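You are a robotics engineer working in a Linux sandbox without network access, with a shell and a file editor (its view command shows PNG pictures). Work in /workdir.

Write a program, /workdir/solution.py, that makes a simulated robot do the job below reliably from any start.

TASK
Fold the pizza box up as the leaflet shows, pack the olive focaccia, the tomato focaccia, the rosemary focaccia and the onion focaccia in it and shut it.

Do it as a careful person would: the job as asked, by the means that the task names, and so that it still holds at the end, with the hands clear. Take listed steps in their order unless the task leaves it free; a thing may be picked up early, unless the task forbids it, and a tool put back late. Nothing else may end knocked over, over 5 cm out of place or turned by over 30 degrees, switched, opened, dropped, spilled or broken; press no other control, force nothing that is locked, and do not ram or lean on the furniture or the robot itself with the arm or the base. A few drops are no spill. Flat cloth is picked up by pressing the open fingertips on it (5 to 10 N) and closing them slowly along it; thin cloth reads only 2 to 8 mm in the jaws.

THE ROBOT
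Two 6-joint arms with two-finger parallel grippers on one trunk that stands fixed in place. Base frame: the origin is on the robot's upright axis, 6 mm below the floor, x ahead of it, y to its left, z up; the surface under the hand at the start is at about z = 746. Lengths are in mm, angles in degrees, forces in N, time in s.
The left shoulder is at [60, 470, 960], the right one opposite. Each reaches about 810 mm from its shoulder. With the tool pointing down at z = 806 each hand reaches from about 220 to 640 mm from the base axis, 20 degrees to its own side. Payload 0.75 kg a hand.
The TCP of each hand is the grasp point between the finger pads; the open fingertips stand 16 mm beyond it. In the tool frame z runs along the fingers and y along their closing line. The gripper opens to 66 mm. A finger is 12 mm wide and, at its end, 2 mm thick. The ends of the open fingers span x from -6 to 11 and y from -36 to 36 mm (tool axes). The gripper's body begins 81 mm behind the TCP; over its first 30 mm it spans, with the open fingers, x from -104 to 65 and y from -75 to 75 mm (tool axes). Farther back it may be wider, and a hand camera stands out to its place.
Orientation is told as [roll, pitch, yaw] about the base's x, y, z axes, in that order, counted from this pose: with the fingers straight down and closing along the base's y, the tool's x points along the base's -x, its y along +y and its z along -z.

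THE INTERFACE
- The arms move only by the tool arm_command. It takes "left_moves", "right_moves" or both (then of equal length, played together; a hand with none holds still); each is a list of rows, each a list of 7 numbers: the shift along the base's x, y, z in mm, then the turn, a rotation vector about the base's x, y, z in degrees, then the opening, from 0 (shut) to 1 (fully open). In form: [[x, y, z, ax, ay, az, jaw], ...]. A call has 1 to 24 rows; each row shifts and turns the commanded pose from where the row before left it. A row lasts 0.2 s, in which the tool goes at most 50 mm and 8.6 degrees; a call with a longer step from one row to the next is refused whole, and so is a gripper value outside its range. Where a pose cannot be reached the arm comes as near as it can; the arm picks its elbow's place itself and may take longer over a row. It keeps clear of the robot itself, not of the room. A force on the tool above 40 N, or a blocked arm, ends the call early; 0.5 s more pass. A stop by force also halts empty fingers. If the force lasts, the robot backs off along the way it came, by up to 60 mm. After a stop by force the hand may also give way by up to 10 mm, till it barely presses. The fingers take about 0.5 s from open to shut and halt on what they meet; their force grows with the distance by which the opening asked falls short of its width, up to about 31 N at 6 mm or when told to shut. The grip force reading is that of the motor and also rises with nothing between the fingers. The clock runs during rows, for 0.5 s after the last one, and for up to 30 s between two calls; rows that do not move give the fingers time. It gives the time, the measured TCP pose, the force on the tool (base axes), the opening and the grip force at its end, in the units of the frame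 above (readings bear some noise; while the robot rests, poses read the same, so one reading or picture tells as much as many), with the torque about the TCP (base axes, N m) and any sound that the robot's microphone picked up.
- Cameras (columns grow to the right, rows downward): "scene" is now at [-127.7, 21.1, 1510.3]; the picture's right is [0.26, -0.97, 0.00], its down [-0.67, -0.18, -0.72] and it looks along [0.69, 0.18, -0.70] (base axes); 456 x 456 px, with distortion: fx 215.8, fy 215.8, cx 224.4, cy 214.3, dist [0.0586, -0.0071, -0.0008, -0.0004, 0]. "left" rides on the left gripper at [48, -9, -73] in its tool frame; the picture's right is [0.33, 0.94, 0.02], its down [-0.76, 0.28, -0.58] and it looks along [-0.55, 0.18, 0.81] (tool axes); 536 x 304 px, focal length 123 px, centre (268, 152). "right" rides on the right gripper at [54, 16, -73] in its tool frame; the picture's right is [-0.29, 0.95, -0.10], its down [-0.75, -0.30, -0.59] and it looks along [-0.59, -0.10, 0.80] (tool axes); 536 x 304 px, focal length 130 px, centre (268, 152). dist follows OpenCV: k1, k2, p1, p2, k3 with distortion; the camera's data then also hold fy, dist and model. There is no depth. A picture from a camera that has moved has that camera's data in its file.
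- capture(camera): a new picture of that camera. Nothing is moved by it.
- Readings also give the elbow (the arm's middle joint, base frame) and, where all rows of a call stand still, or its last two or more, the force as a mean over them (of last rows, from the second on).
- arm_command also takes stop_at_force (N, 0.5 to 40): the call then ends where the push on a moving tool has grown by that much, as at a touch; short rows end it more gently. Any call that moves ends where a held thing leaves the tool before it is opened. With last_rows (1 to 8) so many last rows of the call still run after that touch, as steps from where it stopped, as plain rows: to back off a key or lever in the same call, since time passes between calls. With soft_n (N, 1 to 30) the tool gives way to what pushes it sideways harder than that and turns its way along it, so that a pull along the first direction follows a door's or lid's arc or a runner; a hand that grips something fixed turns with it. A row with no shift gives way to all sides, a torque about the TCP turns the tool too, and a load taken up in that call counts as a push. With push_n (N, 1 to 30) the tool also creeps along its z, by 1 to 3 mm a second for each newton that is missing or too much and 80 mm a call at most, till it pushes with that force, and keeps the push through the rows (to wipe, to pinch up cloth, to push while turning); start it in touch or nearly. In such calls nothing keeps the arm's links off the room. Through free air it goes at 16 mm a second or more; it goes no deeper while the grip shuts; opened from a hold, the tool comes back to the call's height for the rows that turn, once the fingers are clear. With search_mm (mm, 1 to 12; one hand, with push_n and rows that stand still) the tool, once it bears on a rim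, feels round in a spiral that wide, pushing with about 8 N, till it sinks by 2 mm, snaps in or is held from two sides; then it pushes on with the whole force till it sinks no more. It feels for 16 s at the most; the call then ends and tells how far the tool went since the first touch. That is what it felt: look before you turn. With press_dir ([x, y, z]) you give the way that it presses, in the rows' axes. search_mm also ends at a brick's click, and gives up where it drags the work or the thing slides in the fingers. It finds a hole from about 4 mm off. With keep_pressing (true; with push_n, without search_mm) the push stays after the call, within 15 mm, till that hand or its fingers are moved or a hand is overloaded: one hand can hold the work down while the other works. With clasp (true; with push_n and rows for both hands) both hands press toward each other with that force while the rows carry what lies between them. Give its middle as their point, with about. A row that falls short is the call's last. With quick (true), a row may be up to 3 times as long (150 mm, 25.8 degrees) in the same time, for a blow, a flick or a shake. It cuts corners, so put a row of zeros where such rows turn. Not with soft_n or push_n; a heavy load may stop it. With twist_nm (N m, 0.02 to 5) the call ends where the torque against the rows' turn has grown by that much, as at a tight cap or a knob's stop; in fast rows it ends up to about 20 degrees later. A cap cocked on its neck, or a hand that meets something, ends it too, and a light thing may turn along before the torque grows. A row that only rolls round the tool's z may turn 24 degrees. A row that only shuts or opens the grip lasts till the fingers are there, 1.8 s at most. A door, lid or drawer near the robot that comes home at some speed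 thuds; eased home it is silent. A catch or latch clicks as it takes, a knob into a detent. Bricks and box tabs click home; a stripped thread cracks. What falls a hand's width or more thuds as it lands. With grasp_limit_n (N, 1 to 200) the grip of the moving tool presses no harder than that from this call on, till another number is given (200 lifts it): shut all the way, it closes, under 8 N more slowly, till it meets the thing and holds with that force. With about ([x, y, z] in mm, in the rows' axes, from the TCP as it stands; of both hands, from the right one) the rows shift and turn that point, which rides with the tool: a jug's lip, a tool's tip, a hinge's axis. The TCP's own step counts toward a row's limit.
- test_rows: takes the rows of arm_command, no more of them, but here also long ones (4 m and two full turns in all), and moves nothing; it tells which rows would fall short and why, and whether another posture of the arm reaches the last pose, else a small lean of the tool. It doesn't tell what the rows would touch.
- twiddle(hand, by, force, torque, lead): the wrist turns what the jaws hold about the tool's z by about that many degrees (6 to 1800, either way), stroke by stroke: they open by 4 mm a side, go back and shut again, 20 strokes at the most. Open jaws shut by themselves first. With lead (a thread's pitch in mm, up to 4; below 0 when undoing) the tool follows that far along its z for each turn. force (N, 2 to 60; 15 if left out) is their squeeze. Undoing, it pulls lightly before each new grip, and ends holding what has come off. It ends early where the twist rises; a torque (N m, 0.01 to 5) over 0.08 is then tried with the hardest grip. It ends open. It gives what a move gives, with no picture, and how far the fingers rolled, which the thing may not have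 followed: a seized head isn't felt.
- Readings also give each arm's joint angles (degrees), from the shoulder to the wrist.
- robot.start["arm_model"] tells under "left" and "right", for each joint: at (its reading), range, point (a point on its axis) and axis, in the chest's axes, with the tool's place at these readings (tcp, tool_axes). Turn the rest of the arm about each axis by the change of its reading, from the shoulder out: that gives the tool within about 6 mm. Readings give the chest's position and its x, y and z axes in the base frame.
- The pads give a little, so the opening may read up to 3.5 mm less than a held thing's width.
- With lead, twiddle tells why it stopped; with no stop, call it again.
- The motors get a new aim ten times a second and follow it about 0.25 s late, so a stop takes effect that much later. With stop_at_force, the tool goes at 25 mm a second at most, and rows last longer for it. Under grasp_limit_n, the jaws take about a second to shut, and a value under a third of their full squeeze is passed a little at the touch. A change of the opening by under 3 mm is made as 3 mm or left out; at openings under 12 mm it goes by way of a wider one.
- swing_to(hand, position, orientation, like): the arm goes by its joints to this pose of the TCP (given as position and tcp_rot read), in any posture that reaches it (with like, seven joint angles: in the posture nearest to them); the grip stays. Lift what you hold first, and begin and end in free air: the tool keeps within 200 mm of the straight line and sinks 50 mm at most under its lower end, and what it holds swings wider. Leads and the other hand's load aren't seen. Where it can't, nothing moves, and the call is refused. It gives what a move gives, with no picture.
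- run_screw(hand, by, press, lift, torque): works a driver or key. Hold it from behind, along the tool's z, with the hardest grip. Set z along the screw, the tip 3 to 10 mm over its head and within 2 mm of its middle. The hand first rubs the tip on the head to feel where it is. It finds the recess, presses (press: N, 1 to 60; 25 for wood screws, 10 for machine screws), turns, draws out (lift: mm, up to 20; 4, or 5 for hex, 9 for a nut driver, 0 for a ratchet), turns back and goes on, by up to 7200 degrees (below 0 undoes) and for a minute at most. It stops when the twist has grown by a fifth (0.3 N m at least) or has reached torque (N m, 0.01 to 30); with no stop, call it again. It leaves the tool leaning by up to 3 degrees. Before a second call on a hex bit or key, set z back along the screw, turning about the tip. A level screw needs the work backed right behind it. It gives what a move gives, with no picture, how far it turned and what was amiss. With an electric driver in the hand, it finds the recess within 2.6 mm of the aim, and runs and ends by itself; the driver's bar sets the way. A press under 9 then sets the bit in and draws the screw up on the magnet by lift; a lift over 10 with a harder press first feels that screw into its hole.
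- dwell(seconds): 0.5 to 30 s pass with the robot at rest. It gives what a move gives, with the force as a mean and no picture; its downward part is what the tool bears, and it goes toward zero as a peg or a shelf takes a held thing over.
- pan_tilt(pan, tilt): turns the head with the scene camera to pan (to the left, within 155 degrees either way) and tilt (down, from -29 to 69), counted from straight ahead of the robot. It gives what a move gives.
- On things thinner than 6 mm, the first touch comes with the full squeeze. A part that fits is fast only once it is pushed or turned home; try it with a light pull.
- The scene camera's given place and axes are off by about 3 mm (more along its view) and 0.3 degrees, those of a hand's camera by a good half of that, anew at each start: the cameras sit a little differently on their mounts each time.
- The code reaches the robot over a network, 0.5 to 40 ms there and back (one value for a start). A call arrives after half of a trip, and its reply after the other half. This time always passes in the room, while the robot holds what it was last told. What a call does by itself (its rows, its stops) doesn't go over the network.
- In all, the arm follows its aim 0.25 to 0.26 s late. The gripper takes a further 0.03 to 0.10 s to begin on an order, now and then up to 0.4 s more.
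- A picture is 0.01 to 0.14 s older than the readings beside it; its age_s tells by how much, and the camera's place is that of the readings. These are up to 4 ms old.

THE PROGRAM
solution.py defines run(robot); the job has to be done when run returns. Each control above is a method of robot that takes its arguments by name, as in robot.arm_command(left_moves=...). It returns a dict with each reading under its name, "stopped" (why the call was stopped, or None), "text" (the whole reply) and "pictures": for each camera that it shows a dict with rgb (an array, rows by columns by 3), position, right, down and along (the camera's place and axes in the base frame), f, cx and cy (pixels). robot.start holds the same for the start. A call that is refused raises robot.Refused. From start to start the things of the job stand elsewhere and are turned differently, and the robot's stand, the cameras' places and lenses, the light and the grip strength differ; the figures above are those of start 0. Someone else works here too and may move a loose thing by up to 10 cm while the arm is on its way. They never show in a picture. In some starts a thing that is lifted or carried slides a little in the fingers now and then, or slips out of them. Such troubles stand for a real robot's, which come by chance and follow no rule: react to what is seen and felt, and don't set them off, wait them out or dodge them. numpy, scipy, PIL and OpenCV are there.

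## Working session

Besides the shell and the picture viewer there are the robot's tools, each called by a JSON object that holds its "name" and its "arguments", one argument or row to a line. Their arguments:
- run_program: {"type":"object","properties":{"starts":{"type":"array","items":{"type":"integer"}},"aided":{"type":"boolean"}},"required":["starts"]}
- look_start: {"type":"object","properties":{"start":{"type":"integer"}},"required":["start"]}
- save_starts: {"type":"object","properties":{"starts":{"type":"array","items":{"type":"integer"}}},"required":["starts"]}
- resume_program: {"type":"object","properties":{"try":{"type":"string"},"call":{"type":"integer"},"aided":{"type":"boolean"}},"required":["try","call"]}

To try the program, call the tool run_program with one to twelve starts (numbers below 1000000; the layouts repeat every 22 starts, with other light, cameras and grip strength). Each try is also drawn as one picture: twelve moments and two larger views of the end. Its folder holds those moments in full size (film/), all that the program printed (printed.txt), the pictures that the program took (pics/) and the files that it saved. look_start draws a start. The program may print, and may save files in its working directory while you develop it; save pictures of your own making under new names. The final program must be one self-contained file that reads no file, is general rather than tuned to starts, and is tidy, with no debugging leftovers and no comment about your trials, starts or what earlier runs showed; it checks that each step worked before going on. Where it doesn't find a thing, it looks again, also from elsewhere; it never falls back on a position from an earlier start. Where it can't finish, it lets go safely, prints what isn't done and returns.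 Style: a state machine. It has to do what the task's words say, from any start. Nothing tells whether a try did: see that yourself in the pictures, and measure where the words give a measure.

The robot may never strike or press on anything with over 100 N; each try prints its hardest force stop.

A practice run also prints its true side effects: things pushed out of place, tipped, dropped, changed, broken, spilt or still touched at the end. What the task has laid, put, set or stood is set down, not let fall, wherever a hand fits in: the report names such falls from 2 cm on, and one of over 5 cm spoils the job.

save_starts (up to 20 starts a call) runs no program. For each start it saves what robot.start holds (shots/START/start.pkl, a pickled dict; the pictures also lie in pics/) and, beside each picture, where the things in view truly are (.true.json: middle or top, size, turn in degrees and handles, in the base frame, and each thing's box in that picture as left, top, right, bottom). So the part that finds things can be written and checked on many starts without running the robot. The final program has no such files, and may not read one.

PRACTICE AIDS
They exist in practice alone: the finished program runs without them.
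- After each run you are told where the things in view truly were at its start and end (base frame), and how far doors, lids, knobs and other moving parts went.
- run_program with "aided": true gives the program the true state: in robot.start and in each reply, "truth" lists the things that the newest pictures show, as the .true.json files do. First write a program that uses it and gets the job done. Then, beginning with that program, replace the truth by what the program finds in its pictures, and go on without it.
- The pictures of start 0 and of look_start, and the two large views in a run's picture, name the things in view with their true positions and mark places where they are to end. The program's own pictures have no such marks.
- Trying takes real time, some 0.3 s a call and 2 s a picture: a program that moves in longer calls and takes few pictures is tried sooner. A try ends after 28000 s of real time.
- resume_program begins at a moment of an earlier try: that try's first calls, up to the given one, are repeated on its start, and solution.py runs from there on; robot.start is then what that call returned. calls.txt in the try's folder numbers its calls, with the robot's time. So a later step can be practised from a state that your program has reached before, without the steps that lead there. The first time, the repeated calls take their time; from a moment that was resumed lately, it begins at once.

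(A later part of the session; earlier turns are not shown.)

View /workdir/pics/m.png

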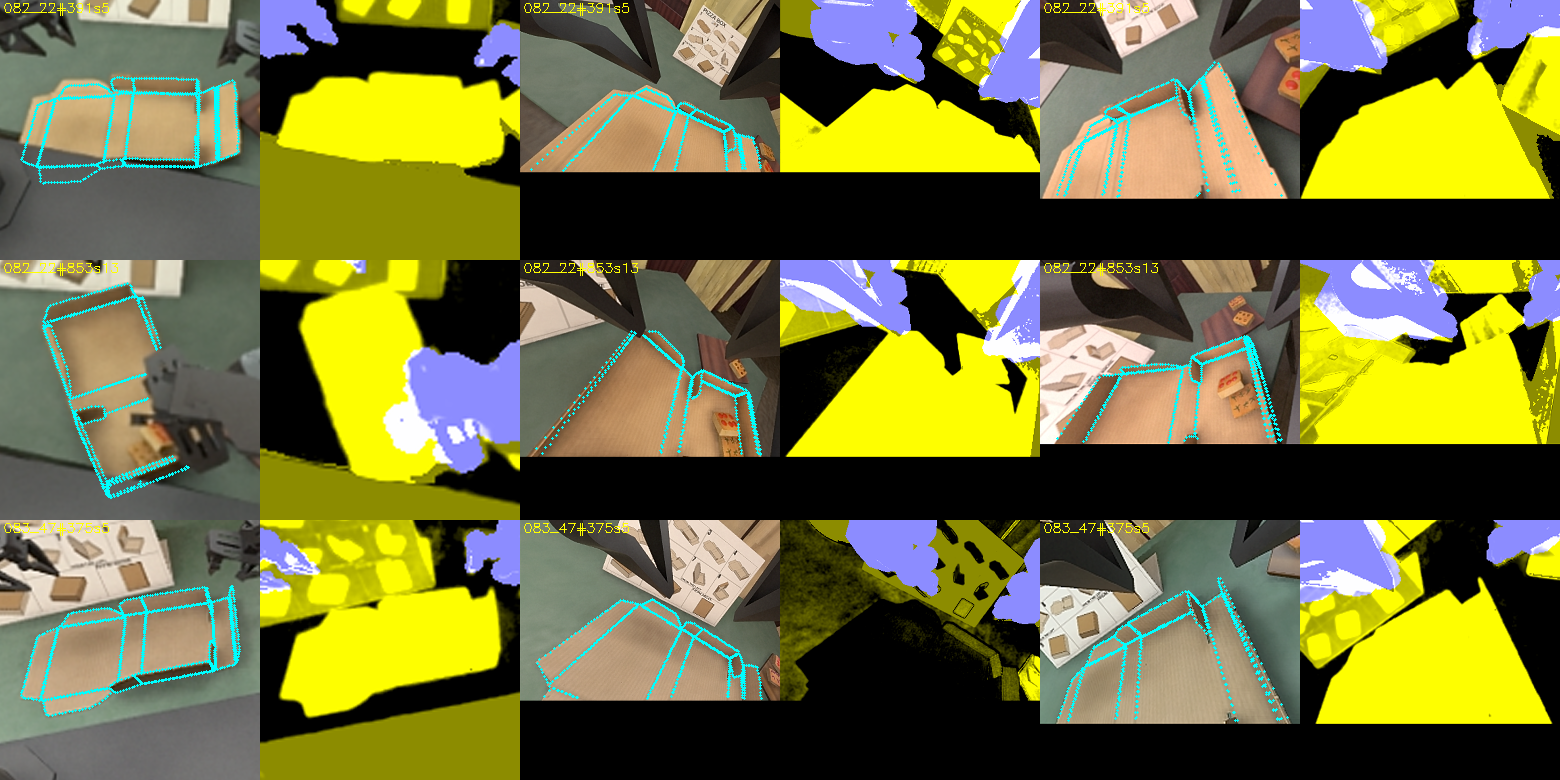

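```bash
cd /workdir && ls && wc -l src/*.py && cat mk.sh && cat src/e_sight.py
```

```text
__pycache__
a.txt
b.txt
bd.py
cal0.py
cal1.py
cal2.py
cal3.py
cam.py
det.py
ed.py
fe.py
fit0.py
food.pkl
fv.py
geo_truth.py
handview.py
kin0.py
le.py
lg.py
lib0.py
logs.py
looks
lv.py
mk.sh
mkfood.py
mklook.py
mkrooms.py
mont.py
off.py
old
oor.py
pc.py
pics
plan0.py
res.py
rooms.pkl
runs
seq.py
shots
show.sh
sim.py
solution.py
src
src_065
src_066
src_069
src_079
src_081
src_084
start0
stiff.py
summ.py
summ2.py
t.py
t2.py
topview.py
trk.py
trk2.py
trk3.py
true_poses.pkl
tv.py
vv.py
   104 src/a_head.py
   108 src/b_kin.py
   208 src/c_arms.py
   122 src/d_box.py
   225 src/e_sight.py
   102 src/f_room.py
   166 src/g_strokes.py
   124 src/h_plan.py
   188 src/i_worker.py
   489 src/j_skills.py
    79 src/m_job.py
   102 src/x_dev.py
  2017 total
#!/bin/bash
cd /workdir; cat src/[a-x]_*.py - > solution.py; python3 -m py_compile solution.py
# ---------------------------------------------------------------- seeing

CELL = 4.0
GOOD_MATCH = 0.33
GRID = np.stack(np.meshgrid(np.arange(60, 860, CELL), np.arange(-620, 780, CELL), [0.0], indexing="ij"), -1)[:, :, 0]
SPHERE = unit(list(itertools.product((-1, 0, 1), repeat=3)))
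WORKTOP = GRID[42:128:3, 80:268:3].reshape(-1, 3)


def cell_of(points):
    """Index into GRID of the cells under the points."""
    ij = np.rint((np.asarray(points)[..., :2] - GRID[0, 0, :2]) / CELL).astype(int)
    return tuple(np.moveaxis(np.clip(ij, 0, np.array(GRID.shape[:2]) - 1), -1, 0))


def nudged(v):
    """The small motion given by a shift and a rotation vector."""
    return frame(turn(v[3:6]), v[:3])


class Shot:
    """A picture and its camera. The warmth of a pixel is 0 on the table and 1 or more on card."""

    def __init__(self, camera, picture, arm, robot, table):
        self.camera, self.robot, self.rgb = camera, robot, picture["rgb"].astype(np.float32)
        self.told = self.pose = frame(np.array([picture[k] for k in ("right", "down", "along")]).T, picture["position"])
        self.focal = np.array([picture["f"], picture.get("fy", picture["f"])])
        self.centre = np.array([picture["cx"], picture["cy"]])
        self.dist = picture.get("dist", np.zeros(5))
        if arm:
            self.q, self.mount = arm.q, inverse(arm.reading) @ self.told
            self.pose = arm.pose @ self.mount
        self.red, green, blue = cv2.split(cv2.GaussianBlur(self.rgb, (0, 0), 0.6) + 4)
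        redness, blueness = np.log(self.red / green) + np.clip(self.red - 235, 0, 20) / 160, np.log(blue / green)
        uv = self.project(WORKTOP + table * EZ)
        uv = uv[self.inside(uv)] if self.inside(uv).sum() > 60 else self.centre * (1 + np.mgrid[-1:1:30j, -1:1:30j].reshape(2, -1).T)
        self.lit = np.float32(np.maximum(self.red, green) > 0.34 * np.percentile(self.sample(green, uv), 80))
        reds, blues, lit = (self.sample(cv2.blur(image, (5, 5)), uv) for image in (redness, blueness, self.lit))
        cloth = np.argsort(reds - lit)[int(0.04 * lit.sum()):int(0.2 * lit.sum()) + 1]
        self.exposure = np.sqrt(np.median(self.sample(green, uv[cloth])))
        redness, blueness = redness - np.median(reds[cloth]), blueness - np.median(blues[cloth])
        self.warmth = (redness - 0.7 * np.maximum(blueness, 0)) / 0.22
        self.pale = np.clip(cv2.blur(blueness, (3, 3)) / 0.06 - 0.8, 0, 1)

    def project(self, points, pose=None):
        local = apply(inverse(self.pose if pose is None else pose), points)
        x, y = np.moveaxis(np.clip(local[..., :2] / np.maximum(local[..., 2:], 1.0), -30, 30), -1, 0)
        k1, k2, p1, p2, k3 = self.dist
        r2 = np.minimum(x * x + y * y, 3.5)
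        radial = 1 + r2 * (k1 + r2 * (k2 + r2 * k3))
        return self.centre + self.focal * np.stack([x * radial + 2 * p1 * x * y + p2 * (r2 + 2 * x * x),
                                                    y * radial + 2 * p2 * x * y + p1 * (r2 + 2 * y * y)], -1)

    def inside(self, uv, margin=2):
        return ((uv >= margin) & (uv < np.array(self.rgb.shape[1::-1]) - 1 - margin)).all(-1)

    def sample(self, image, uv):
        return map_coordinates(image, [uv[..., 1], uv[..., 0]], order=1)

    def hidden(self):
        """The pixels that the robot's arms cover."""
        mask, balls = np.zeros(self.red.shape, np.float32), self.robot
        for *centre, radius in balls[(balls[:, :3] - self.pose[:3, 3]) @ self.pose[:3, 2] > balls[:, 3] + 3]:
            cv2.fillConvexPoly(mask, cv2.convexHull(np.int32(self.project(centre + radius * SPHERE))), 1.0)
        return mask

    def cardness(self):
        """1 on card, -1 on the table and 0 on dark or grey things."""
        return np.clip(2.5 * self.warmth - 1.25, self.hidden - 1, 1) * self.lit * (1 - self.pale)

    def from_above(self, image, height):
        """The image laid out on the level plane at a height, cell by cell of GRID."""
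        return self.sample(image, self.project(GRID + height * EZ))

    def cover(self, box):
        """The pixels that the box covers."""
        mask = np.zeros(self.red.shape, np.float32)
        for name, T in box.places().items():
            for face in (-CARD / 2, CARD / 2):
                cv2.fillPoly(mask, [np.int32(16 * self.project(apply(T, PANELS[name].outline + face * EZ)))], 1.0, shift=4)
        return mask

    def rims(self, box):
        """The points of the box's rims that are in sight: their panels, flat places, pixels and outward normals."""
        T, eye = np.array(list(box.places().values())), self.pose[:3, 3]
        uv, ahead, beyond, above = (self.project(carry(T, RIM_PANEL, RIM + step))
                                    for step in (0, np.cross(EZ, RIM_OUT), RIM_OUT, EZ))
        normal = unit((ahead - uv)[:, ::-1] * [1, -1])
        normal *= np.sign(((beyond - uv) * normal).sum(1, keepdims=True))
        flat = RIM + CARD / 2 * np.sign(((above - uv) * normal).sum(1, keepdims=True)) * EZ
        points = carry(T, RIM_PANEL, flat)
        uv = self.project(points)
        seen = self.inside(uv) & ((points - eye) @ self.pose[:3, 2] > 25) & (self.sample(self.hidden, uv) < 0.5)
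        for number, back in enumerate(map(inverse, T)):
            a, b = apply(back, eye), apply(back, points)
            crossing = a + (b - a) * a[2] / (a[2] - b[:, 2:] + 1e-9)
            seen &= ~((np.sign(a[2]) * b[:, 2] < -2) & (panel_at(crossing) == number))
        return RIM_PANEL[seen], flat[seen], uv[seen], normal[seen]

    def outer_rims(self, box):
        rims, cover = self.rims(box), self.cover(box)
        outer = sum(self.sample(cover, rims[2] + d * rims[3]) for d in (2.2, 3.5)) < 0.3
        return [part[outer] for part in rims]

    def contrasts(self, box):
        """Along the outline of a box, 1 where card lies within and the table without, and 0 where both look alike."""
        _, _, uv, normal = self.outer_rims(box)
        return (self.sample(self.cardness, uv - 1.8 * normal) - self.sample(self.cardness, uv + 1.8 * normal)) / 2

    def evidence(self, box):
        """How strongly the picture speaks for a box: by edges under its rims, and by card under its panels."""
        panel, flat, uv, normal = self.rims(box)
        across = np.log(self.sample(self.red, uv[:, None] + np.arange(-3, 4)[:, None] * normal[:, None]) + 8)
        slope = np.abs(across[:, 2:] - across[:, :-2])
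        edge = (slope[:, 1:4].mean(1) + slope[:, 2] - slope[:, 0] - slope[:, 4]) / (slope.max(1) + 0.08)
        edge = edge * (self.sample(self.cardness, uv - 1.5 * normal) >= 0) - 0.15
        off_crease = ((flat - CREASES[panel]) * OUTS[panel]).sum(1) > 1
        pixel_size = np.linalg.norm((box.pose - self.pose)[:3, 3]) / self.focal[0]
        return edge[off_crease].sum() + 0.025 * pixel_size * (self.cover(box) * self.cardness).sum()

    def outline(self, box, window):
        """Finds the edges between card and table within a window of pixels round the box's expected outline."""
        panel, flat, uv, normal = self.outer_rims(box)
        steps = np.arange(-window - 2.5, window + 2.6, 0.25)
        red, warmth, lit = (self.sample(image, uv[:, None] + steps[:, None] * normal[:, None])
                            for image in (self.red, self.warmth, self.lit))
        change = np.clip(warmth[:, :-20] - warmth[:, 20:] - 0.3, 0, 0.3) * (warmth[:, 20:] < 0.55) * (lit[:, :-20] * lit[:, 20:] > 0.9)
        strength = change * (np.abs(red[:, 8:-12] - red[:, 12:-8]) + 12 * (warmth[:, 8:-12] - warmth[:, 12:-8]))
        found = strength.max(1, initial=0) > 1.5
        target = uv + steps[10:-10][strength.argmax(1)][:, None] * normal
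        return panel[found], flat[found], target[found], normal[found]


def adjust(model, spread, shots, windows):
    """Fits the parameters of a model, which gives a box and camera poses, to the edges in the shots.

    The parameters start at 0 and are expected within their spread. Also returns the edge points matched in each shot."""
    x = np.zeros(len(spread))
    for window in windows:
        box, poses = model(x)
        for shot, pose in zip(shots, poses):
            shot.pose = pose
        edges = [shot.outline(box, window / (2 if shot.camera == "scene" else 1)) for shot in shots]

        def misses(x):
            box, poses = model(x)
            T = np.array(list(box.places().values()))
            return [((shot.project(carry(T, panel, flat), pose) - target) * normal).sum(1)
                    for shot, pose, (panel, flat, target, normal) in zip(shots, poses, edges)]

        miss = np.concatenate(misses(x))
        slope = np.array([np.concatenate(misses(x + 0.01 * d)) - miss for d in np.diag(spread)]).T / 0.01
        step = np.zeros(len(x))
        for scale in np.geomspace(window, window / 6, 6):
            weight = 0.8 / (1 + ((miss + slope @ step) / scale) ** 2) ** 2 / max(1, window / 4)
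            step = -np.linalg.solve(slope.T @ (weight[:, None] * slope) + np.eye(len(x)), slope.T @ (weight * miss) + x / spread)
        x = x + step * spread
    for shot, pose in zip(shots, model(x)[1]):
        shot.pose = pose
    return x, misses(x)


def search_table(shot, box, yaws, radius):
    """The place within a radius where a box of this shape best explains a shot, and how well, up to 1."""
    level = box.pose[2, 3]
    cardness, half, found = shot.from_above(shot.cardness, level), 100, []
    padded, near = np.pad(cardness, half), np.linalg.norm((GRID - box.pose[:3, 3])[..., :2], axis=-1) < radius
    for yaw in yaws:
        i, j = cell_of(box.pose[:3, 3])
        shadow = shot.from_above(shot.cover(Box(frame(rz(yaw), GRID[i, j] + level * EZ), box.angle)), level)
        shadow = np.pad(shadow, half)[i:i + 2 * half + 1, j:j + 2 * half + 1]
        ring = cv2.dilate(shadow, np.ones((11, 11))) - shadow
        score = near * cv2.matchTemplate(padded, shadow / shadow.sum() - ring / ring.sum(), cv2.TM_CCORR) / 2
        found.append((score.max(), frame(rz(yaw), GRID.reshape(-1, 3)[score.argmax()] + level * EZ)))
    score, pose = max(found, key=lambda f: f[0])
    return Box(pose, box.angle), score


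def fit_outline(box, shots, windows, loose):
    """Fits the place of a box and the angles of its loose panels to its outline in the shots."""
    eyes = [shot.pose for shot in shots]

    def model(x):
        moved = Box(box.pose @ frame(rz(x[2]), [*x[:2], 0]), box.angle)
        return (moved.folded({name: box.angle[name] + change for name, change in zip(loose, x[3:])}),
                [eye @ nudged(error) for eye, error in zip(eyes, x[3 + len(loose):].reshape(-1, 6))])

    doubts = [np.repeat([2.5, 0.03] if shot.camera == "scene" else [1.2, 0.3], 3) for shot in shots]
    spread = np.concatenate([[12, 12, 5], [1.5 if name == "lid" else 3 for name in loose], *doubts])
    return model(adjust(model, spread, shots, windows)[0])[0]


def likeliest(box, shots, options, expected, trust):
    """The box folded by the one of several sets of angles that the shots and what is expected speak for."""
    def odds(angles):
        surprise = sum(min(trust, ((angle - expected.angle[name]) / 4) ** 2) for name, angle in angles.items())
        return sum(shot.evidence(box.folded(angles)) for shot in shots) - surprise

    return box.folded(max(options, key=odds))


def measure(expected, shots, doubtful, trust):
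    """The box that some shots show, and how well it matches them, up to 1. The last shot is the scene camera's.

    Doubtful panels may be at any angle; for each, one is given that is likely if the expected one is wrong."""
    eyes, found = [shot.pose for shot in shots], []
    for box in (expected, search_table(shots[-1], expected, expected.yaw() + np.arange(-32, 33, 4), 130)[0]):
        if found and np.abs(box.balls() - found[0][0].balls()).max() < 14:
            break
        for shot, eye in zip(shots, eyes):
            shot.pose = eye
        for windows in ((14, 8), (8, 4))[:1 + bool(doubtful)]:
            box = fit_outline(box, shots, windows, ())
            between = [{name: s * a + (1 - s) * box.angle[name] for name, a in doubtful.items()} for s in np.linspace(0, 1, 8)]
            box = likeliest(box, shots, between, expected, trust) if len(doubtful) > 1 else box
            for name in doubtful:
                box = likeliest(box, shots, [{name: a} for a in range(0, 115, 3)], expected, trust)
        box = fit_outline(box, shots, (8, 4, 2), box.springy())
        for name in box.springy():
            if "side" in name:
                box = likeliest(box, shots, [{name: box.angle[name] + a} for a in range(-14, 15, 2)], box, 5)
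        found.append((box, np.concatenate([[0]] + [shot.contrasts(box) for shot in shots]).mean()))
    return max(found, key=lambda option: option[1])
```

```bash
cd /workdir && cat src/i_worker.py src/m_job.py src/x_dev.py
```

```text
# ---------------------------------------------------------------- getting about and looking

def attitudes(hand, place):
    """Ways for a tool to point down at a place, and their small costs for being unusual."""
    out = atan2d(*(place - shoulder(hand))[1::-1])
    leans = [(0, 0)] + list(itertools.product((12, 24, 35, 44), (-70, -35, 0, 35, 70)))
    yaw, lean, toward = np.array([(yaw, *lean) for yaw in range(-120, 121, 30) for lean in leans], float).T
    return attitude(out + yaw, lean, out + toward), lean / 8 + abs(yaw) / 60 + abs(toward) / 30


class Worker:
    """Moves the hands through the room and looks at the things in it."""

    def __init__(self, robot):
        self.robot, self.arms = robot, Arms(robot)
        self.mounts = dict.fromkeys(("scene", *SIDE), np.eye(4))
        self.box = Box(frame(p=[380, 120, 745]))
        self.room = None
        self.busy, self.filled = set(), set()

    def other_arm(self, hand):
        return self.arms[OTHER[hand]].balls()

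    def crowding(self, hand, poses, jaw, avoid):
        """How awkward poses are, and how near they come to the room and to some balls."""
        return awkwardness(self.room, hand, poses, jaw) + excess(35 - gap(hull(hand, poses, jaw), avoid))

    def easiest(self, hand, options, poses_for):
        return min(options, key=lambda option: effort(self.room, hand, np.array(poses_for(option))) // 3)

    def route(self, hand, pose, below=0.0):
        """A path to a pose over the tops of the box and the other things, with room for a load below the fingertips."""
        start = self.arms[hand].goal
        way = forward(hand, np.linspace(joints_for(hand, start), joints_for(hand, pose), 11))
        bow = np.sin(np.linspace(0, np.pi, len(way)))[:, None] * [-0.3, SIDE[hand], 0]
        detours = np.array(list(itertools.product(range(0, 260, 20), (0, 60, 120))))
        paths = np.array([frame(p=aside * bow + excess(min(start[2, 3], pose[2, 3]) + lift - way[:, 2:3, 3]) * EZ) @ way
                          for lift, aside in detours])
        balls = hull(hand, paths[:, 1:-1]) - [0, 0, below, 0]
        near = np.minimum(gap(balls, self.box.balls()), (balls[..., 2] - balls[..., 3]).min(-1) - self.box.pose[2, 3])
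        near = np.minimum(near, gap(balls, self.other_arm(hand)) - 15)
        near = np.minimum(near, self.room.gap(balls)) if self.room else near
        costs = (3 * excess(20 - near) + unease(hand, paths[:, 1:-1])).max(1) + detours.sum(1) / 30
        return [*paths[costs.argmin()], pose]

    def travel(self, hand, pose, jaw=None, below=0.0, within=4.0):
        if OTHER[hand] not in self.busy and gap(hull(hand, raised(pose, np.array([[0], [90]]))), self.other_arm(hand)).min() < 50:
            self.park(OTHER[hand])
        self.arms.reach(hand, *self.route(hand, pose, below), within=within, jaw=jaw, push=ZERO)

    def approach(self, hand, pose, jaw):
        """Brings a hand to where its work begins."""
        self.travel(hand, pose, jaw)
        if not self.busy and np.abs(self.glance([hand]).balls() - self.box.balls()).max() > 20:
            raise Trouble("the box has been moved")
        self.busy.add(hand)

    def park(self, *hands):
        poses = {h: frame(attitude(-25 * SIDE[h]), [310, 400 * SIDE[h], self.box.pose[2, 3] + 220]) for h in hands}
        self.arms.play({h: self.arms.steps(h, self.route(h, pose), push=ZERO) for h, pose in poses.items()})

    def shoot(self, camera):
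        picture = self.robot.capture(camera=camera)["pictures"][camera]
        shot = Shot(camera, picture, self.arms.arm.get(camera), self.arms.balls(), self.box.pose[2, 3])
        shot.pose = shot.pose @ self.mounts[camera]
        note('shot', shot=shot)
        return shot

    def lookout(self, hand):
        """A pose from which a hand's camera overlooks the box."""
        s, yaw = SIDE[hand], self.box.yaw()
        target = apply(self.box.pose, [-25, 20 + 60 * s, 10])
        poses = [viewing_pose(target, attitude(yaw, lean, yaw - s * toward), distance)
                 for lean in (28, 36, 44, 52) for toward in (60, 80) for distance in (300 + 20 * s, 350)]
        return self.easiest(hand, poses, lambda pose: [pose])

    def varied_views(self, hand, count=9):
        """Poses that show the box to a hand's camera in postures as unlike as can be."""
        poses = []
        for spot in itertools.product((-90, 90), (-130, 50, 230)):
            target = apply(self.box.pose, [*spot, 0])
            out = atan2d(*(target - shoulder(hand))[1::-1])
            poses += [viewing_pose(target, attitude(out + yaw, lean, out + toward), distance) for yaw, lean, toward, distance in
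                      itertools.product(range(-120, 121, 40), (8, 32, 55), (-70, 0, 70), (190, 270))]
        poses = np.array(poses)
        balls, q = hull(hand, poses), joints_for(hand, poses)
        good = ((self.crowding(hand, poses, 1, self.other_arm(hand)) < 9) & (np.abs(q[:, 3:] - [0, 65, 0]) < [95, 47, 130]).all(1)
                & (self.room.gap(balls) > 45) & ((balls[..., 2] - balls[..., 3]).min(-1) > self.box.pose[2, 3] + 55))
        poses, q = poses[good], q[good]
        unlike, chosen = cdist(q, q, "seuclidean"), [0]
        for _ in range(count):
            chosen.append(unlike[chosen].min(0).argmax())
        return poses[sorted(chosen[1:], key=lambda n: q[n, 5])]

    def calibrate(self, scene):
        """Finds the zero errors of the joints and the mounts of the cameras from many views of the flat blank."""
        shots, start = [scene], self.box.pose
        for hand in SIDE:
            for pose in self.varied_views(hand):
                self.travel(hand, pose, below=25, within=20)
                shots.append(self.shoot(hand))
            self.park(hand)

        def model(x):
            errors = dict(zip(SIDE, x[10:].reshape(2, 2, 6)))
            poses = [forward(s.camera, s.q + errors[s.camera][0]) @ s.mount @ nudged(errors[s.camera][1]) for s in shots[1:]]
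            return Box(start @ frame(rz(x[3]), x[:3])), [scene.told @ nudged(x[4:10])] + poses

        spread = np.array([10, 10, 7, 3] + [3, 3, 5, 0.3, 0.3, 0.3] + 2 * ([2] * 6 + [1.7] * 3 + [0.2] * 3))
        x, misses = adjust(model, spread, shots, (22, 14, 8, 5, 3, 2))
        note('calibrated', x=x, misses=misses)
        if np.percentile(np.abs(np.concatenate(misses)), 70) > 0.9:
            raise Trouble("the views of the blank do not agree")
        self.box, self.mounts["scene"] = model(x)[0], nudged(x[4:10])
        for hand, (zero, mount) in zip(SIDE, x[10:].reshape(2, 2, 6)):
            self.arms[hand].zero, self.mounts[hand] = zero, nudged(mount)
            self.arms[hand].goal = forward(hand, self.arms[hand].aim + zero)

    def survey(self):
        """Finds the blank and the things round it and calibrates the arms."""
        self.arms.anchor(*SIDE)
        self.park(*SIDE)
        scene = self.shoot("scene")
        self.box, score = search_table(scene, self.box, range(-180, 180, 4), 400)
        if score < 0.4:
            raise Trouble("the flat blank was not found")
        self.room = Room(scene, self.box)
        self.calibrate(scene)
        self.room = Room(scene, self.box)
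        pieces = []
        for spot in self.room.search_spots()[:2]:
            pieces += [new for new in self.pieces_under(spot) if all(np.linalg.norm((new - old)[:3, 3]) > 35 for old in pieces)]
        self.room.furnish(pieces if len(pieces) >= len(SLOTS) else None)

    def in_box(self, place):
        return (np.abs(apply(inverse(self.box.pose), place)[:2]) < [80, 60]).all()

    def pieces_near(self, spot, span):
        """The focaccias that the right camera sees round a spot, which is either in the box or beside it."""
        shot, inside, pieces = self.shoot("right"), self.in_box(spot), []
        for piece in find_pieces(shot, np.r_[spot[:2], self.room.level + (CARD if inside else BOARD) + PIECE[2] / 2], span):
            place, ray = piece[:3, 3], (piece - shot.pose)[:3, 3]
            beside = self.room.inland[cell_of(place)] > -20 and shot.sample(shot.cover(self.box), shot.project(place[None])) < 0.5
            if self.in_box(place) if inside else beside:
                pieces.append(piece if inside or self.room.board[cell_of(place)] else frame(p=-BOARD / ray[2] * ray) @ piece)
        return pieces

    def hover(self, spot, hands):
        """Takes the camera of the handiest of some hands over a spot; returns that hand."""
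        views = []
        for hand, lean in itertools.product(hands, (-8, -2, 4, 10, 16, 22)):
            out = atan2d(*(spot - shoulder(hand))[1::-1])
            pose = viewing_pose(spot, attitude(out, lean, out), 225)
            views.append((awkwardness(self.room, hand, pose) + lean / 4, hand, pose))
        _, hand, pose = min(views, key=lambda view: view[0])
        self.travel(hand, pose, 1, within=10)
        return hand

    def pieces_under(self, spot):
        self.hover(spot, ["right"])
        return self.pieces_near(spot, 280)

    def glance(self, hands, doubtful=None):
        """Measures the box from where the cameras are; where they do not tell, it is as expected."""
        shots = [self.shoot(camera) for camera in (*hands, "scene")]
        box, match = measure(self.box, shots, doubtful or {}, 3)
        note('glance', shots=shots, box=box, match=match, doubtful=doubtful or {}, trust=3)
        return box if match > GOOD_MATCH else self.box

    def look(self, doubtful=None, trust=3):
        """Measures the box with the cameras of the free hands, after a close look at a doubtful panel."""
        free, doubtful = [hand for hand in SIDE if hand not in self.busy], doubtful or {}
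        for _ in range(2):
            spots = [apply(self.box.place(name), PANELS[name].outline.mean(0)) for name in doubtful]
            shots = [self.shoot(self.hover(spot, free)) for spot in spots[:1]]
            for hand in sorted(free, key=lambda hand: hand not in [shot.camera for shot in shots]):
                self.arms.move(hand, *self.route(hand, self.lookout(hand)), jaw=1, push=ZERO)
            shots += [self.shoot(camera) for camera in (*free, "scene")]
            box, match = measure(self.box, shots, doubtful, trust)
            note('look', shots=shots, box=box, match=match, doubtful=doubtful, trust=trust)
            if match > GOOD_MATCH:
                self.box = box
                return
            self.park(*free)
            self.box = search_table(self.shoot("scene"), self.box, self.box.yaw() + np.arange(-88, 90, 4), 170)[0]
        raise Trouble("the box was not recognised")


# ---------------------------------------------------------------- the state machine

State = enum.Enum("State", "SURVEY PLACE WORK CHECK RECOVER GIVE_UP DONE END")
TRIES = 5


class Job(Folder):
    """For each step of the leaflet: places the box, works on it and checks the result before going on."""

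    def __init__(self, robot):
        super().__init__(robot)
        self.planner, self.reason = None, ""
        self.number = self.tries = self.shifts = 0

    def on_survey(self):
        self.survey()
        self.planner = Planner(self.room)
        self.look()
        return State.PLACE

    def on_place(self):
        note('mark')
        target = self.planner.better_place(self.number, self.box.pose)
        if target is None or self.shifts >= 2:
            return State.WORK
        self.shifts += 1
        (self.slide if self.number else self.drag)(target)
        self.look()
        note(f'PUT {target[:2,3]}{atan2d(target[1,0],target[0,0]):.0f}')
        return State.PLACE

    def on_work(self):
        step, self.shifts = STEPS[self.number], 0
        getattr(self, step.skill)(step.part)
        return State.CHECK

    def on_check(self):
        step = STEPS[self.number]
        self.box = self.box.folded(step.result)
        self.look(dict.fromkeys(step.least, 0), trust=12)
        note('did')
        for name, least in step.least.items():
            if self.box.angle[name] < least:
                raise Trouble(f"the {name} is folded by only {self.box.angle[name]:.0f} degrees")
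        self.number, self.tries = self.number + 1, 0
        return State.PLACE if self.number < len(STEPS) else State.DONE

    def on_recover(self):
        self.withdraw()
        if not self.planner:
            return State.SURVEY
        self.box = self.glance(SIDE, STEPS[self.number].result)
        self.look(STEPS[self.number].result)
        return State.PLACE

    def on_give_up(self):
        with contextlib.suppress(Trouble, self.robot.Refused):
            self.withdraw()
        print(f"Stopped because {self.reason}. Not done: {', '.join(step.name for step in STEPS[self.number:])}.")
        return State.END

    def on_done(self):
        print("The box is folded, holds the four focaccias and is shut.")
        return State.END

    def run(self, state=State.SURVEY):
        while state != State.END:
            try:
                state = getattr(self, "on_" + state.name.lower())()
            except (Trouble, self.robot.Refused) as trouble:
                self.reason, self.tries = str(trouble), self.tries + 1
                note('TROUBLE ' + self.reason[:90])
                state = State.RECOVER if self.tries < TRIES else State.GIVE_UP


def run(robot):
    Job(robot).run()
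import pickle
np.set_printoptions(precision=0,suppress=True,linewidth=200)
SH={'front wall':'front','wall top':'top','inner wall':'inner','left front ear':'near front ear','right front ear':'far front ear','left side':'near side','right side':'far side','back wall':'back','left back ear':'near back ear','right back ear':'far back ear','lid':'lid','left lid wing':'near wing','right lid wing':'far wing','lid flap':'flap'}
def short(k): return ''.join(w[0] for w in k.split()) if ' ' in k else k
PIV={'front':(0,-81.5),'near side':(-101.5,0),'far side':(101.5,0),'back':(0,81.5)}
class Spy:
    def __init__(s,r):
        s.r=r;s.start=r.start;s.Refused=r.Refused;s.last=r.start;s.truth=[];s.log=[];s.n=0;s.things={};s.angles={};s.pose=None;s.tr(r.start);s.said={}
    def tr(s,o):
        if 'truth' not in o: return
        s.truth=o['truth'];s.angles.update({SH[t['name'][10:]]:t['now'] for t in s.truth if 'now' in t})
        T={t['name']:t for t in s.truth};s.things.update(T)
        if 'pizza box' not in T: return
        b=T['pizza box'];A=[(0,0)];B=[b['centre'][:2]];s.tilt=b['tilt']
        for n,t in T.items():
            k=SH.get(n[10:])
            if k in PIV: A.append(PIV[k]);B.append(t['pivot'][:2])
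        A=np.array(A);B=np.array(B);a=A-A.mean(0);c=B-B.mean(0)
        s.yaw=y=atan2d((a[:,0]*c[:,1]-a[:,1]*c[:,0]).sum(),(a*c).sum()) if len(A)>2 else b['yaw']
        s.pose=frame(rz(y),[*(B.mean(0)-rz(y)[:2,:2]@A.mean(0)),b['centre'][2]-.3])
        if 'pizza box lid' in T and 'pizza box back wall' not in T:
            p=apply(inverse(s.pose),T['pizza box lid']['pivot']);s.angles['back']=atan2d(p[2],p[1]-81.5)
            p=apply(inverse(s.pose),T['pizza box lid']['centre']);l=s.angles['lid'];s.angles['back']=atan2d(p[2],p[1]-81.5)-atan2d(76.4*sind(l),48.2+76.4*cosd(l))
    def __getattr__(s,n):
        def f(**kw):
            o=getattr(s.r,n)(**kw);s.n+=1
            if 'left_position' in o: s.last=o
            s.tr(o)
            for k,v in o.items():
                if not any(w in k for w in('left_','right_','chest','head','allow','truth','pictures','text','taken','so far')) and k not in('t','stopped'): say(f'   !! {s.n} {k} {v}')
            s.log.append((n,kw,{k:v for k,v in o.items() if k!='text'},s.last,s.pose,dict(s.angles)));return o
        return f
    def state(s):
        ch={k:v for k,v in s.angles.items() if abs(v-s.said.get(k,0))>=1};s.said.update(ch)
        return (f"{s.pose[:2,3]}y{s.yaw:.0f}"+(f" tilt{s.tilt:.0f} " if s.tilt>.5 else ' ') if s.pose is not None else '')+' '.join(f'{short(k)}={v:.0f}' for k,v in sorted(ch.items()))
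LOUD=[0];QUIET=[0];PEEK=[0];AID=[0];DETAIL=[];LOOKS=[];SHOTS={};OFF=[np.eye(4)]
def say(t,loud=0):
    t=' '.join(t.replace('. ',' ').replace('.]',']').split()).replace('[ ','[');DETAIL.append(t)
    if loud or LOUD[0]: print(t)
def food(): return {n[:2]:(OFF[0]@frame(rz(t['yaw']),t['centre']),t) for n,t in S.things.items() if n.endswith('focaccia') and 'goal' not in n}
def note(tag,h=None,peek=0,**k):
    t=''
    if peek and PEEK[0]: S.capture(camera=OTHER[h]);S.capture(camera='scene') if PEEK[0]>1 else 0
    if tag is not None and not isinstance(tag,str): tag=str(tag)
    if tag=='shot': k['shot'].n=S.n;SHOTS[S.n]=dict(pose=k['shot'].pose,robot=J.arms.balls(),food=food(),level=J.box.pose[2,3]);return
    if tag=='calibrated':
        x=k['x'];B=J.box.pose@frame(rz(x[3]),x[:3])
        if S.pose is not None: OFF[0]=B@inverse(S.pose);t=f'off{B[:3,3]-S.pose[:3,3]}'
        say(f"#{S.n} CAL {t} L{x[10:16]} R{x[22:28]} {np.percentile(np.abs(np.concatenate(k['misses'])),70):.2f}",1);return
    if tag=='mark':
        A.wait(.5);mark()
        if J.number>=LAST[0]: raise Halt
        return
    if tag=='did': S.said.update(dict.fromkeys(STEPS[J.number].result,999));tag=f'DID {J.number} {STEPS[J.number].skill}'
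    if tag in('look','glance'):
        true=Box(OFF[0]@S.pose,S.angles) if S.pose is not None else None
        LOOKS.append(dict(n=[s.n for s in k['shots']],expect=(J.box.pose,J.box.angle),true=true and (true.pose,true.angle),tilt=getattr(S,'tilt',0),busy=set(J.busy),step=J.number,tag=tag,doubtful=k['doubtful'],trust=k['trust'],est=(k['box'].pose,k['box'].angle)))
        B=k['box'];t=f"#{S.n} {tag} m{k['match']:.2f} "
        if true:
            E=inverse(true.pose)@B.pose;t+=f"e{E[:2,3]}{atan2d(E[1,0],E[0,0]):.1f} "+' '.join(f'{short(n)}={B.angle[n]:.0f}/{true.angle[n]:.0f}' for n in PANELS if abs(B.angle[n]-true.angle[n])>6 and true.angle[n]>-5)
            if AID[0]: true.pose[2,3]=J.box.pose[2,3];B.pose,B.angle=true.pose,true.angle
        else: t+=f"{B.pose[:2,3]}{B.yaw():.0f} "+' '.join(f'{short(n)}={B.angle[n]:.0f}' for n in [*k['doubtful'],*B.springy()])
        say(t)
        return
    if tag=='piece':
        P=k.pop('piece');F=min(food().values(),key=lambda f:np.linalg.norm(f[0][:3,3]-P[:3,3]))[0];D=inverse(F)@P;t=f'err{D[:3,3]} {wrap(atan2d(D[1,0],D[0,0]),180):.0f}'
    if k.pop('food',0):
        for n,(F,tr) in food().items():
            D=inverse(J.box.pose)@F
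            if abs(D[1,3])<120: t+=f" {n}{D[:3,3]}{wrap(atan2d(D[1,0],D[0,0])-90,180):.0f}"+(f"t{tr['tilt']}" if tr['tilt'] else '')
    if h:
        a=J.arms[h];B=inverse(J.box.pose);t+=f'{h[0]}{apply(B,a.tip())} off{apply(B,a.tip())-apply(B@a.goal,TIP)} F{B[:3,:3]@a.force} w{a.width:.0f}'
    t+=''.join(f' {a}={np.round(b,1)}' for a,b in k.items())
    say(f'#{S.n} {tag} {t} {S.state()}',tag[:2].isupper() and tag not in('GRASP','SET') and (not QUIET[0] or tag[:3]=='TRO'))
MARKS={}
def mark():
    MARKS[S.n]=pickle.dumps(dict(arms={h:A[h].__dict__ for h in SIDE},box=(J.box.pose,J.box.angle),off=OFF[0],angles=S.angles,things=S.things,pose=S.pose,
        job={k:v for k,v in J.__dict__.items() if k not in('robot','arms','box','room','planner')},room={k:v for k,v in J.room.__dict__.items() if k not in('distance',)}))
RESUME=None
def run(robot):
    global S,A,J
    import zlib,base64
    S=Spy(robot);J=Job(S);A=J.arms
    if RESUME:
        m=pickle.loads(zlib.decompress(base64.b85decode(RESUME[1])));S.n=RESUME[0];S.log=[None]*S.n
        for h in SIDE: A[h].__dict__.update(m['arms'][h])
        J.box=Box(*m['box']);OFF[0]=m['off'];S.angles=m['angles'];S.said=dict(S.angles);S.things=m['things'];S.pose=m['pose'];J.__dict__.update(m['job'])
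        J.room=Room.__new__(Room);J.room.__dict__.update(m['room']);J.room.furnish(J.room.pieces)
    try: trial()
    except Trouble as e: S.capture(camera='scene');note('TROUBLE '+str(e)[:90])
    finally:
        if QUIET[0]: print([l for l in DETAIL if ' DID ' in l or ' CAL ' in l][-1:])
        for l in S.log:
            for p in (l[2].get('pictures',{}) if l else {}).values(): p['rgb']=cv2.imencode('.png',p['rgb'])[1]
        pickle.dump(dict(log=S.log,looks=LOOKS,shots=SHOTS,marks={n:zlib.compress(m) for n,m in MARKS.items()}),open('log.pkl','wb'));open('detail.txt','w').write('\n'.join(DETAIL)+'\n')
class Halt(Exception): pass
LAST=[99]
def steps(last=99):
    LAST[0]=last
    if J.room: J.planner=Planner(J.room)
    try: J.run(State.PLACE if J.room else State.SURVEY)
    except Halt: pass
```

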